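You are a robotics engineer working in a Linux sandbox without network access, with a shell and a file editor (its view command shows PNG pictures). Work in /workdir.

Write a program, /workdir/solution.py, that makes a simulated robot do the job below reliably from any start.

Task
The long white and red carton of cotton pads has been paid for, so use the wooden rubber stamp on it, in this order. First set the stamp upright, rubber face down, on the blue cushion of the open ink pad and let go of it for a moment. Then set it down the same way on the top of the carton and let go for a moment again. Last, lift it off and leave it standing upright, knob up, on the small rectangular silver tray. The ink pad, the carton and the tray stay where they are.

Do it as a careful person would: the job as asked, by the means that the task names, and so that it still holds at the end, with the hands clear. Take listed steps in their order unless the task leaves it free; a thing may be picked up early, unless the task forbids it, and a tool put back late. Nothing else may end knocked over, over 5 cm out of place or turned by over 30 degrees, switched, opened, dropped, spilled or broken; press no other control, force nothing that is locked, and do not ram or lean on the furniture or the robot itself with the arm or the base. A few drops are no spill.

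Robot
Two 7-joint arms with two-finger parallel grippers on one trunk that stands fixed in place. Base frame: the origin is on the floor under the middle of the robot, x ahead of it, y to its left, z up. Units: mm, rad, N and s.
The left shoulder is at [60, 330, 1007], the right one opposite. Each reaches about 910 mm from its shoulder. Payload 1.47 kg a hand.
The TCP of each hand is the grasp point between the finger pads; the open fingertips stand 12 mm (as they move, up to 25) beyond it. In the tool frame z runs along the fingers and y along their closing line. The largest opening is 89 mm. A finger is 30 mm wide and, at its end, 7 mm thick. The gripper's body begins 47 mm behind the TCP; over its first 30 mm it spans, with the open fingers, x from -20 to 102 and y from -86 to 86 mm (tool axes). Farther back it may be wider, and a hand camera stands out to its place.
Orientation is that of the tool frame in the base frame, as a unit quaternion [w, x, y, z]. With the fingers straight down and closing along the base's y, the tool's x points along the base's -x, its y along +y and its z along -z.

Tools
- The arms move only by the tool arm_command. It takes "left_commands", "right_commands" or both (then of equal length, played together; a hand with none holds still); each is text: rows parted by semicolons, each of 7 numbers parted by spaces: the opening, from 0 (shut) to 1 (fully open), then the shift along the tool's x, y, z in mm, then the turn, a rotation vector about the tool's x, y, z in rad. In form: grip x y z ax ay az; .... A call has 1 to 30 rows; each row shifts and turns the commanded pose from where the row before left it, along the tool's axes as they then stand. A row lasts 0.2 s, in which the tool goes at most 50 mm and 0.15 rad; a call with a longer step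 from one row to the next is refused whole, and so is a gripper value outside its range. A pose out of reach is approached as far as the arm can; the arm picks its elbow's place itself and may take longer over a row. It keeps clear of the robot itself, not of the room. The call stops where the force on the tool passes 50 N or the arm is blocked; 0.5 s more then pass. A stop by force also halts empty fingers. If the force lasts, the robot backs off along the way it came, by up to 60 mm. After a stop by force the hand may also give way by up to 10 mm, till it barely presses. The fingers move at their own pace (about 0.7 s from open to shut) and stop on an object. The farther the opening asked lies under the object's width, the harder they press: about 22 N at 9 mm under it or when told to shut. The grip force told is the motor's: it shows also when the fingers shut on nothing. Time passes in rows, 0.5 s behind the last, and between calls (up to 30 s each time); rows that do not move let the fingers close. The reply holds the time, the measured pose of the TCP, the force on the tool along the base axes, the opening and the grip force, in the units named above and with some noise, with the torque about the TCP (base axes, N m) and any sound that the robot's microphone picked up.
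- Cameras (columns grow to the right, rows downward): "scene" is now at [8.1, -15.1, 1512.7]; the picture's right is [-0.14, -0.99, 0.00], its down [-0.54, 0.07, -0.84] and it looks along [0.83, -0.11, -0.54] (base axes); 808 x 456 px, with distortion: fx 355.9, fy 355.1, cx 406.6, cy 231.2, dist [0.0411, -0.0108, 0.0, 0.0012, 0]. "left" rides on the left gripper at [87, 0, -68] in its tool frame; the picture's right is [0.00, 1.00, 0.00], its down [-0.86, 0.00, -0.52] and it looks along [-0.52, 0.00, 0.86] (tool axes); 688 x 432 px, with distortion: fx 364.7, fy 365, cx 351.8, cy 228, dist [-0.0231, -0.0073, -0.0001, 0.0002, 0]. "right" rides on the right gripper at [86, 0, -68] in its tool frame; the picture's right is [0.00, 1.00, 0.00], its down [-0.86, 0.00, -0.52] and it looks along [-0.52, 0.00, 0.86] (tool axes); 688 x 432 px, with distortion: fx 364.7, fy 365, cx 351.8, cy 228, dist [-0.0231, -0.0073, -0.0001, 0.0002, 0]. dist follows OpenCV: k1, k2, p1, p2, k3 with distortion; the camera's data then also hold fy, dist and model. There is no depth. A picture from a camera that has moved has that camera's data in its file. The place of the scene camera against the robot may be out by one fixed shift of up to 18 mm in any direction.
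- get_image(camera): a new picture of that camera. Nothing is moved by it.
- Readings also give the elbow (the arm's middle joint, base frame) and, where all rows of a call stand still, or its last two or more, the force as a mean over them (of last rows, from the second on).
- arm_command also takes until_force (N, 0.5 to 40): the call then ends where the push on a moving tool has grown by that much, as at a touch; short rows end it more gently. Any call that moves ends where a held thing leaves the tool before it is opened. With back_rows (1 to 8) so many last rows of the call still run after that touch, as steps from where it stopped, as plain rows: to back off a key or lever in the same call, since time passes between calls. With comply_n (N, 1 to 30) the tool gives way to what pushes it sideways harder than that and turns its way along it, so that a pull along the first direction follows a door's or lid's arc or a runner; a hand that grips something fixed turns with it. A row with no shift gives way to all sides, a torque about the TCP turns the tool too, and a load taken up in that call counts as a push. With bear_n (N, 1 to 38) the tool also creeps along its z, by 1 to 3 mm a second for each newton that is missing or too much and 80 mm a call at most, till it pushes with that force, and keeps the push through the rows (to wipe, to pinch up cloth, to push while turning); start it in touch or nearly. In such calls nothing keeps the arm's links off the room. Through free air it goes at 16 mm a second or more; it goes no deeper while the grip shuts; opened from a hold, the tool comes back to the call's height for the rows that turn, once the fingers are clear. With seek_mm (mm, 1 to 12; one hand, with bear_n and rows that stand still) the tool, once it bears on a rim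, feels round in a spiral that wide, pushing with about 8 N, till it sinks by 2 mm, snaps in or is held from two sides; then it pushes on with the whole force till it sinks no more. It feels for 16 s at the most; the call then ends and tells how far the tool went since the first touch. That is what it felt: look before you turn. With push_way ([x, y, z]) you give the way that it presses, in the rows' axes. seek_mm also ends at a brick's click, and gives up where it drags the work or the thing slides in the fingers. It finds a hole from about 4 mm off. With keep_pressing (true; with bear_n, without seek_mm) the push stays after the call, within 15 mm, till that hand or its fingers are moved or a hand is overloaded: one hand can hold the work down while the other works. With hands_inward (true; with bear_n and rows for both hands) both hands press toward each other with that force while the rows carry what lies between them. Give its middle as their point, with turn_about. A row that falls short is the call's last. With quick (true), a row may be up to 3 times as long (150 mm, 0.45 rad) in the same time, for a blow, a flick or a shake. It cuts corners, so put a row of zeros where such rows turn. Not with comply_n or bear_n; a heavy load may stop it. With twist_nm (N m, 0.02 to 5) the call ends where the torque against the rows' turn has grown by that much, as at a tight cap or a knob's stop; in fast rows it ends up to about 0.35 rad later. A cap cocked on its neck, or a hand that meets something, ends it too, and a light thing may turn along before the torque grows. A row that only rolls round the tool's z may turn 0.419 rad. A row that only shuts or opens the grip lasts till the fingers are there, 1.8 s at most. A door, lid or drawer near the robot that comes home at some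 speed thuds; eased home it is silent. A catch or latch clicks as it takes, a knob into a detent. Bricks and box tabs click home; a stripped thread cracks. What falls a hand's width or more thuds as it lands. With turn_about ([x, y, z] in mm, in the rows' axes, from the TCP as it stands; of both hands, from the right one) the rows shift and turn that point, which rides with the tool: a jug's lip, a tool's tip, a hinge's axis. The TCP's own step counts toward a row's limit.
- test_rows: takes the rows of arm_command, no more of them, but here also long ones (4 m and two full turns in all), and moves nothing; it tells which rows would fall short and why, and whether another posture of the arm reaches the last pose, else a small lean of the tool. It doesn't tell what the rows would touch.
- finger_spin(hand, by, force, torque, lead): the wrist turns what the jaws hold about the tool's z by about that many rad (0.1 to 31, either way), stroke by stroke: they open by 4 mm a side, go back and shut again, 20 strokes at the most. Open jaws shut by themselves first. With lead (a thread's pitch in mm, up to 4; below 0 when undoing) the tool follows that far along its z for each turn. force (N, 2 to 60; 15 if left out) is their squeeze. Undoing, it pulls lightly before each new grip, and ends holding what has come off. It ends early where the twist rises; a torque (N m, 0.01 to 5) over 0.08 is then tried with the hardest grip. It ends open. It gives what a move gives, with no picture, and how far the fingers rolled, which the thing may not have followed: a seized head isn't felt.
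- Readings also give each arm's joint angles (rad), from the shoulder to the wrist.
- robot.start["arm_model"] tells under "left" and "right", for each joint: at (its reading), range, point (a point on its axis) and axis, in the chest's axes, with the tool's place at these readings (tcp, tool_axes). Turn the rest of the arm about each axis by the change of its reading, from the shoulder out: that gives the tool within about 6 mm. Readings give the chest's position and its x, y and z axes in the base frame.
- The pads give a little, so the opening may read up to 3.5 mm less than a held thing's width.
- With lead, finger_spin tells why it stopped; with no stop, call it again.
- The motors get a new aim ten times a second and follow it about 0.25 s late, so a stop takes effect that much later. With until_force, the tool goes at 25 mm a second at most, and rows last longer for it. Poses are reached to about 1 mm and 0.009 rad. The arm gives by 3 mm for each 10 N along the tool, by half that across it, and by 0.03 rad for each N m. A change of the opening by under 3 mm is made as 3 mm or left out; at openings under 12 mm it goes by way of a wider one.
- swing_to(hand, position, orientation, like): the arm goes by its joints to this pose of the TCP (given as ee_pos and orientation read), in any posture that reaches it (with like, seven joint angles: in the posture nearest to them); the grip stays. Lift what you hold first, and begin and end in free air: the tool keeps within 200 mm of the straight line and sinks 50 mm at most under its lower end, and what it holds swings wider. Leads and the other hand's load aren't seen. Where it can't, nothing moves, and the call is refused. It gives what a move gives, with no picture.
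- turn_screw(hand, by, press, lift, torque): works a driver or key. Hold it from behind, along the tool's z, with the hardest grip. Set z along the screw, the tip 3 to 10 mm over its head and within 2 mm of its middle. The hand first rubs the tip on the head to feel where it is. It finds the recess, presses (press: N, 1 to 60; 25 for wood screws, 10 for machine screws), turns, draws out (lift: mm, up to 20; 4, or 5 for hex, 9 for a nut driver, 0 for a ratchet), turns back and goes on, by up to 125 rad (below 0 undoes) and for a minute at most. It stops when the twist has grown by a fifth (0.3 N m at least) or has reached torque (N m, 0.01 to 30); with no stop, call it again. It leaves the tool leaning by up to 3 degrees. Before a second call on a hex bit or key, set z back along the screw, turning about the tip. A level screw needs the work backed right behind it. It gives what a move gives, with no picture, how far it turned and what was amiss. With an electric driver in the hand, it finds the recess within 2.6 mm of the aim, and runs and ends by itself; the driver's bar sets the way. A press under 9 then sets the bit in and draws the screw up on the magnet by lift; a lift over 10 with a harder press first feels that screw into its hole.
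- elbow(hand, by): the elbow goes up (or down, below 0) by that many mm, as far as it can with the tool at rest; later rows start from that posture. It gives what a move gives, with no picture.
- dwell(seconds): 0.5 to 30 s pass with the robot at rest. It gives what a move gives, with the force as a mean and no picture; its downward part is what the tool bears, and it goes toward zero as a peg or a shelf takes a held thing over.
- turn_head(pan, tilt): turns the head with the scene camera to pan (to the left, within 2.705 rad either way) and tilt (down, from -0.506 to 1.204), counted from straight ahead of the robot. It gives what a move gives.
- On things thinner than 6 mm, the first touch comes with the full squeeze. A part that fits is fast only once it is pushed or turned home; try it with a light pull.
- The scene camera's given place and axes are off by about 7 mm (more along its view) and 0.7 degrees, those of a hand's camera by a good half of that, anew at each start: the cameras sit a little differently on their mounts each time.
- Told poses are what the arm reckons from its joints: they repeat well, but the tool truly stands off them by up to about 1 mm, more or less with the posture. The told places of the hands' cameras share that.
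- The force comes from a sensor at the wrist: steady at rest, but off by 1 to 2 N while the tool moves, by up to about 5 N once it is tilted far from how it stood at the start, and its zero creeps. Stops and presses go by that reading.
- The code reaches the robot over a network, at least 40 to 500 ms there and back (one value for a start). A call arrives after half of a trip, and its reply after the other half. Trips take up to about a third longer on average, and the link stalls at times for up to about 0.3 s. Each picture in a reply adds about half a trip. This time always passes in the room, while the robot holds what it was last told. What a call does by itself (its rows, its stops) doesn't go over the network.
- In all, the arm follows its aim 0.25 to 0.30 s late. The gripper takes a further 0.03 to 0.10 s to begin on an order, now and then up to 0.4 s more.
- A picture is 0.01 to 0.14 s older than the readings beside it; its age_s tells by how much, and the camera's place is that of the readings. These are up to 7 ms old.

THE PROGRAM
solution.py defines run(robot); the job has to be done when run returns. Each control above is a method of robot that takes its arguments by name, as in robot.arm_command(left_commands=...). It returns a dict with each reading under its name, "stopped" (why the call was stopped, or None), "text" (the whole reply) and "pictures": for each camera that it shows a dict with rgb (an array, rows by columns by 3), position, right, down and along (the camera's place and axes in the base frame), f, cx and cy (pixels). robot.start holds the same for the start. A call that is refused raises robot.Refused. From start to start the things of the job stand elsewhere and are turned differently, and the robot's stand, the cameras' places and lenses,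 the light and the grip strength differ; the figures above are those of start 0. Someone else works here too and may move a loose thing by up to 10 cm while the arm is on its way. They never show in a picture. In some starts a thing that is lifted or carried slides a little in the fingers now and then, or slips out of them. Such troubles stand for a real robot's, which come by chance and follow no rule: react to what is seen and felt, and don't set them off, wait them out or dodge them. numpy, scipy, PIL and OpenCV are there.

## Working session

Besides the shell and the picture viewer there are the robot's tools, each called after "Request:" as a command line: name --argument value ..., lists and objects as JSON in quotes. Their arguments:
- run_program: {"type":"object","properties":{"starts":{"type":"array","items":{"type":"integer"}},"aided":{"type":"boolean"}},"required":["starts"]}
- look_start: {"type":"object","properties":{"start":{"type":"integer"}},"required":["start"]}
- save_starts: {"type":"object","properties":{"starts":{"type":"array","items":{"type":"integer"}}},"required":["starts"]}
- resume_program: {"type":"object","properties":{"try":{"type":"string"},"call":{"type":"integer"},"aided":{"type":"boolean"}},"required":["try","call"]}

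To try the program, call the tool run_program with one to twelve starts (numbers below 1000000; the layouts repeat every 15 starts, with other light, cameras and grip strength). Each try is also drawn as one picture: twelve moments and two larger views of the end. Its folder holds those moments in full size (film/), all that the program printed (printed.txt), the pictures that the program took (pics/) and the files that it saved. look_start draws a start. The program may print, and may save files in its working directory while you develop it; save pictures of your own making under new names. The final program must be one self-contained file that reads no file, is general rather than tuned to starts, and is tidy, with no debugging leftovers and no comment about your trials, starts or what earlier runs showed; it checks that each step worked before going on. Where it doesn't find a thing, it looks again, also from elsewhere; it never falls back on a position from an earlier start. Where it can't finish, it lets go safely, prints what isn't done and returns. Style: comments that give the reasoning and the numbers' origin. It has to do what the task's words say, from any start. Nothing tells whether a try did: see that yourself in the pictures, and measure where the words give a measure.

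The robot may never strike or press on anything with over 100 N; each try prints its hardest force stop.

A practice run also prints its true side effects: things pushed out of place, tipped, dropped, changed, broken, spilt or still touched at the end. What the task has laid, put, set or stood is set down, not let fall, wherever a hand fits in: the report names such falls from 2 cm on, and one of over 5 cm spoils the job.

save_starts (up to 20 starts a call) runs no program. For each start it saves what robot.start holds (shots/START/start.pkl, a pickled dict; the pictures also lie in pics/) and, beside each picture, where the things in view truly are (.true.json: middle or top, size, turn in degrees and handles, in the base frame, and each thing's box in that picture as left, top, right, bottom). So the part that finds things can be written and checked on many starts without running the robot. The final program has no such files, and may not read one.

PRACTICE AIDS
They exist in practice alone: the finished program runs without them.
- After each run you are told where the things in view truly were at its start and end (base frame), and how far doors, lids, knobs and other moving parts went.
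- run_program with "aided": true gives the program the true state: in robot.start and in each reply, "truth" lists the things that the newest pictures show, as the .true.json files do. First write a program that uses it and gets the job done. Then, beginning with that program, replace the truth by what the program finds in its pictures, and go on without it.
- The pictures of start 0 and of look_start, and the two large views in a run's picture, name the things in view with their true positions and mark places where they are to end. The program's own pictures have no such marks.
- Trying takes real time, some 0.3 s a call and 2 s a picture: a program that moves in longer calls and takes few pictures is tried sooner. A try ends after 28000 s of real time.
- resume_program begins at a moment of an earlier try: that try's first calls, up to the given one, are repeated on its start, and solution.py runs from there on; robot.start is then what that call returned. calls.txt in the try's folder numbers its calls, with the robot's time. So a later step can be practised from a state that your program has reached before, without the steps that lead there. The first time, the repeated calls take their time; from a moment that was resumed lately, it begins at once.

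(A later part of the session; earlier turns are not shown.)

View /tmp/rel_a.png

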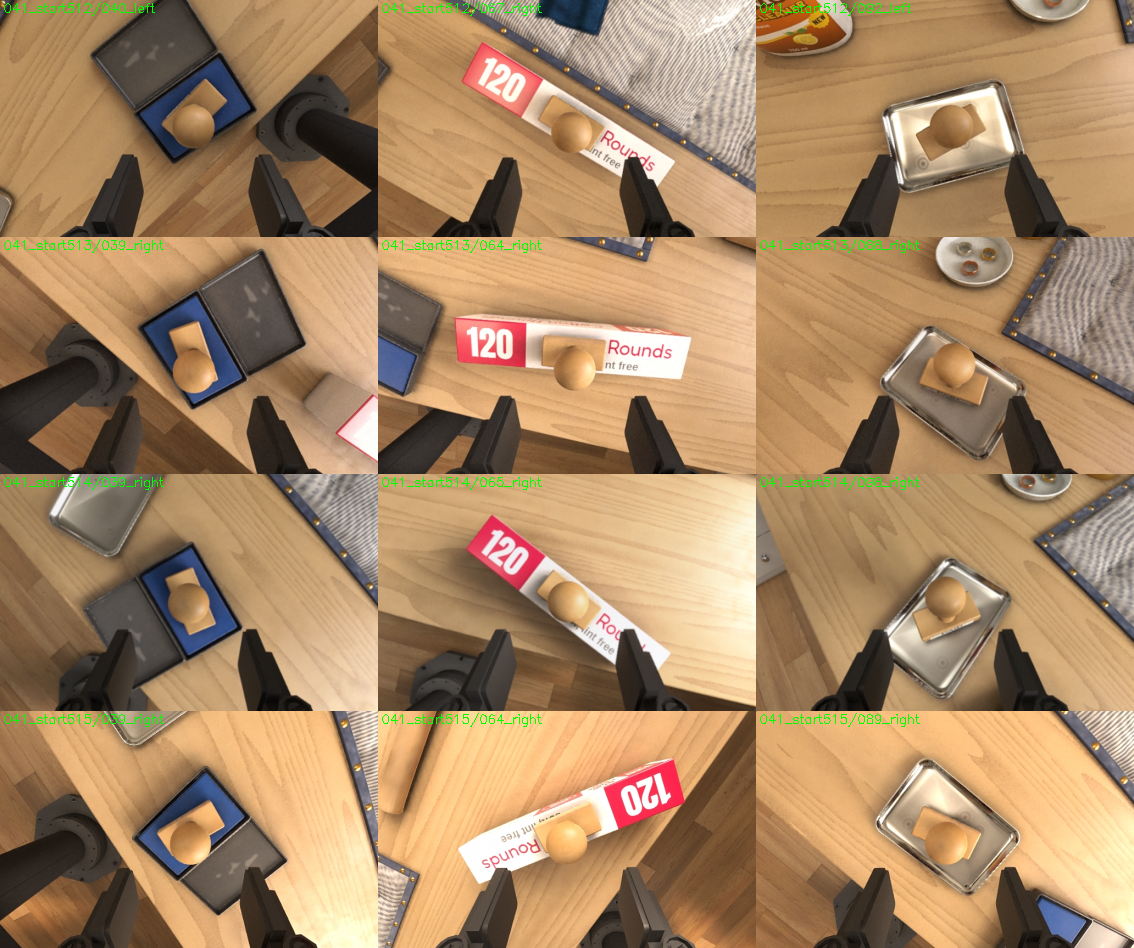

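View /tmp/rel_b.png

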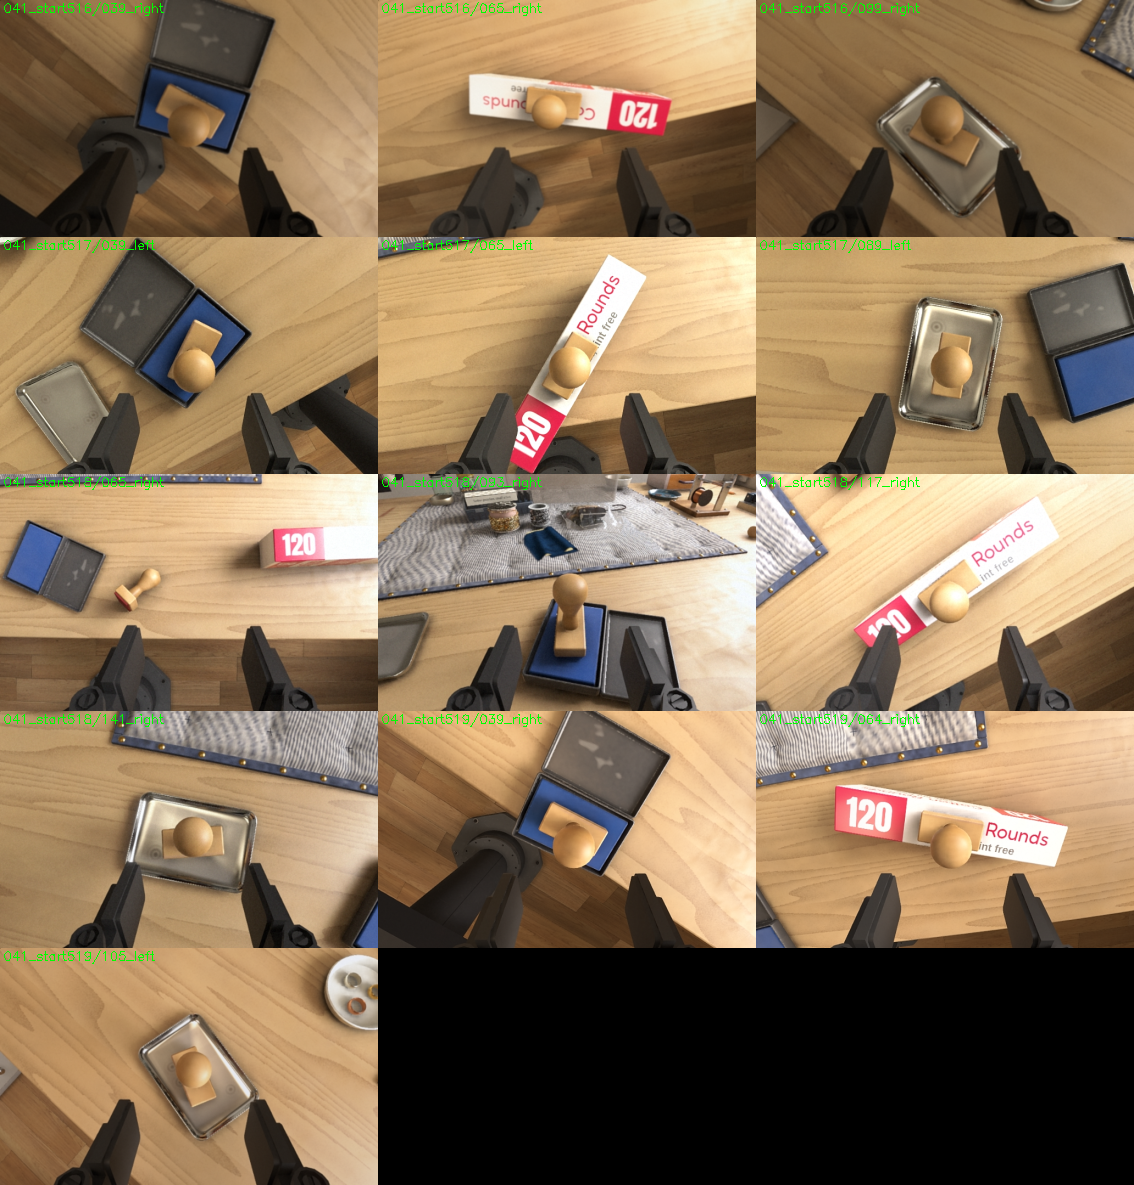

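View /tmp/rel_c.png

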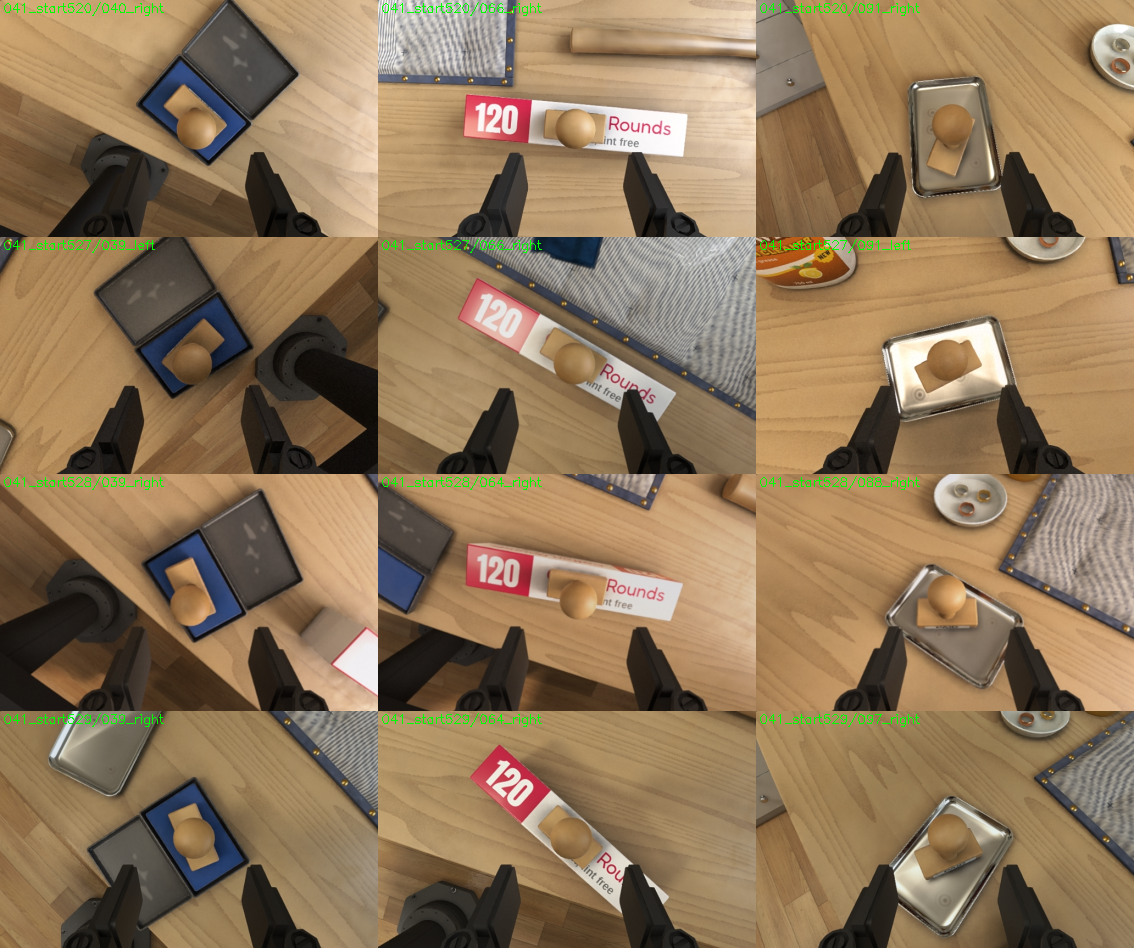

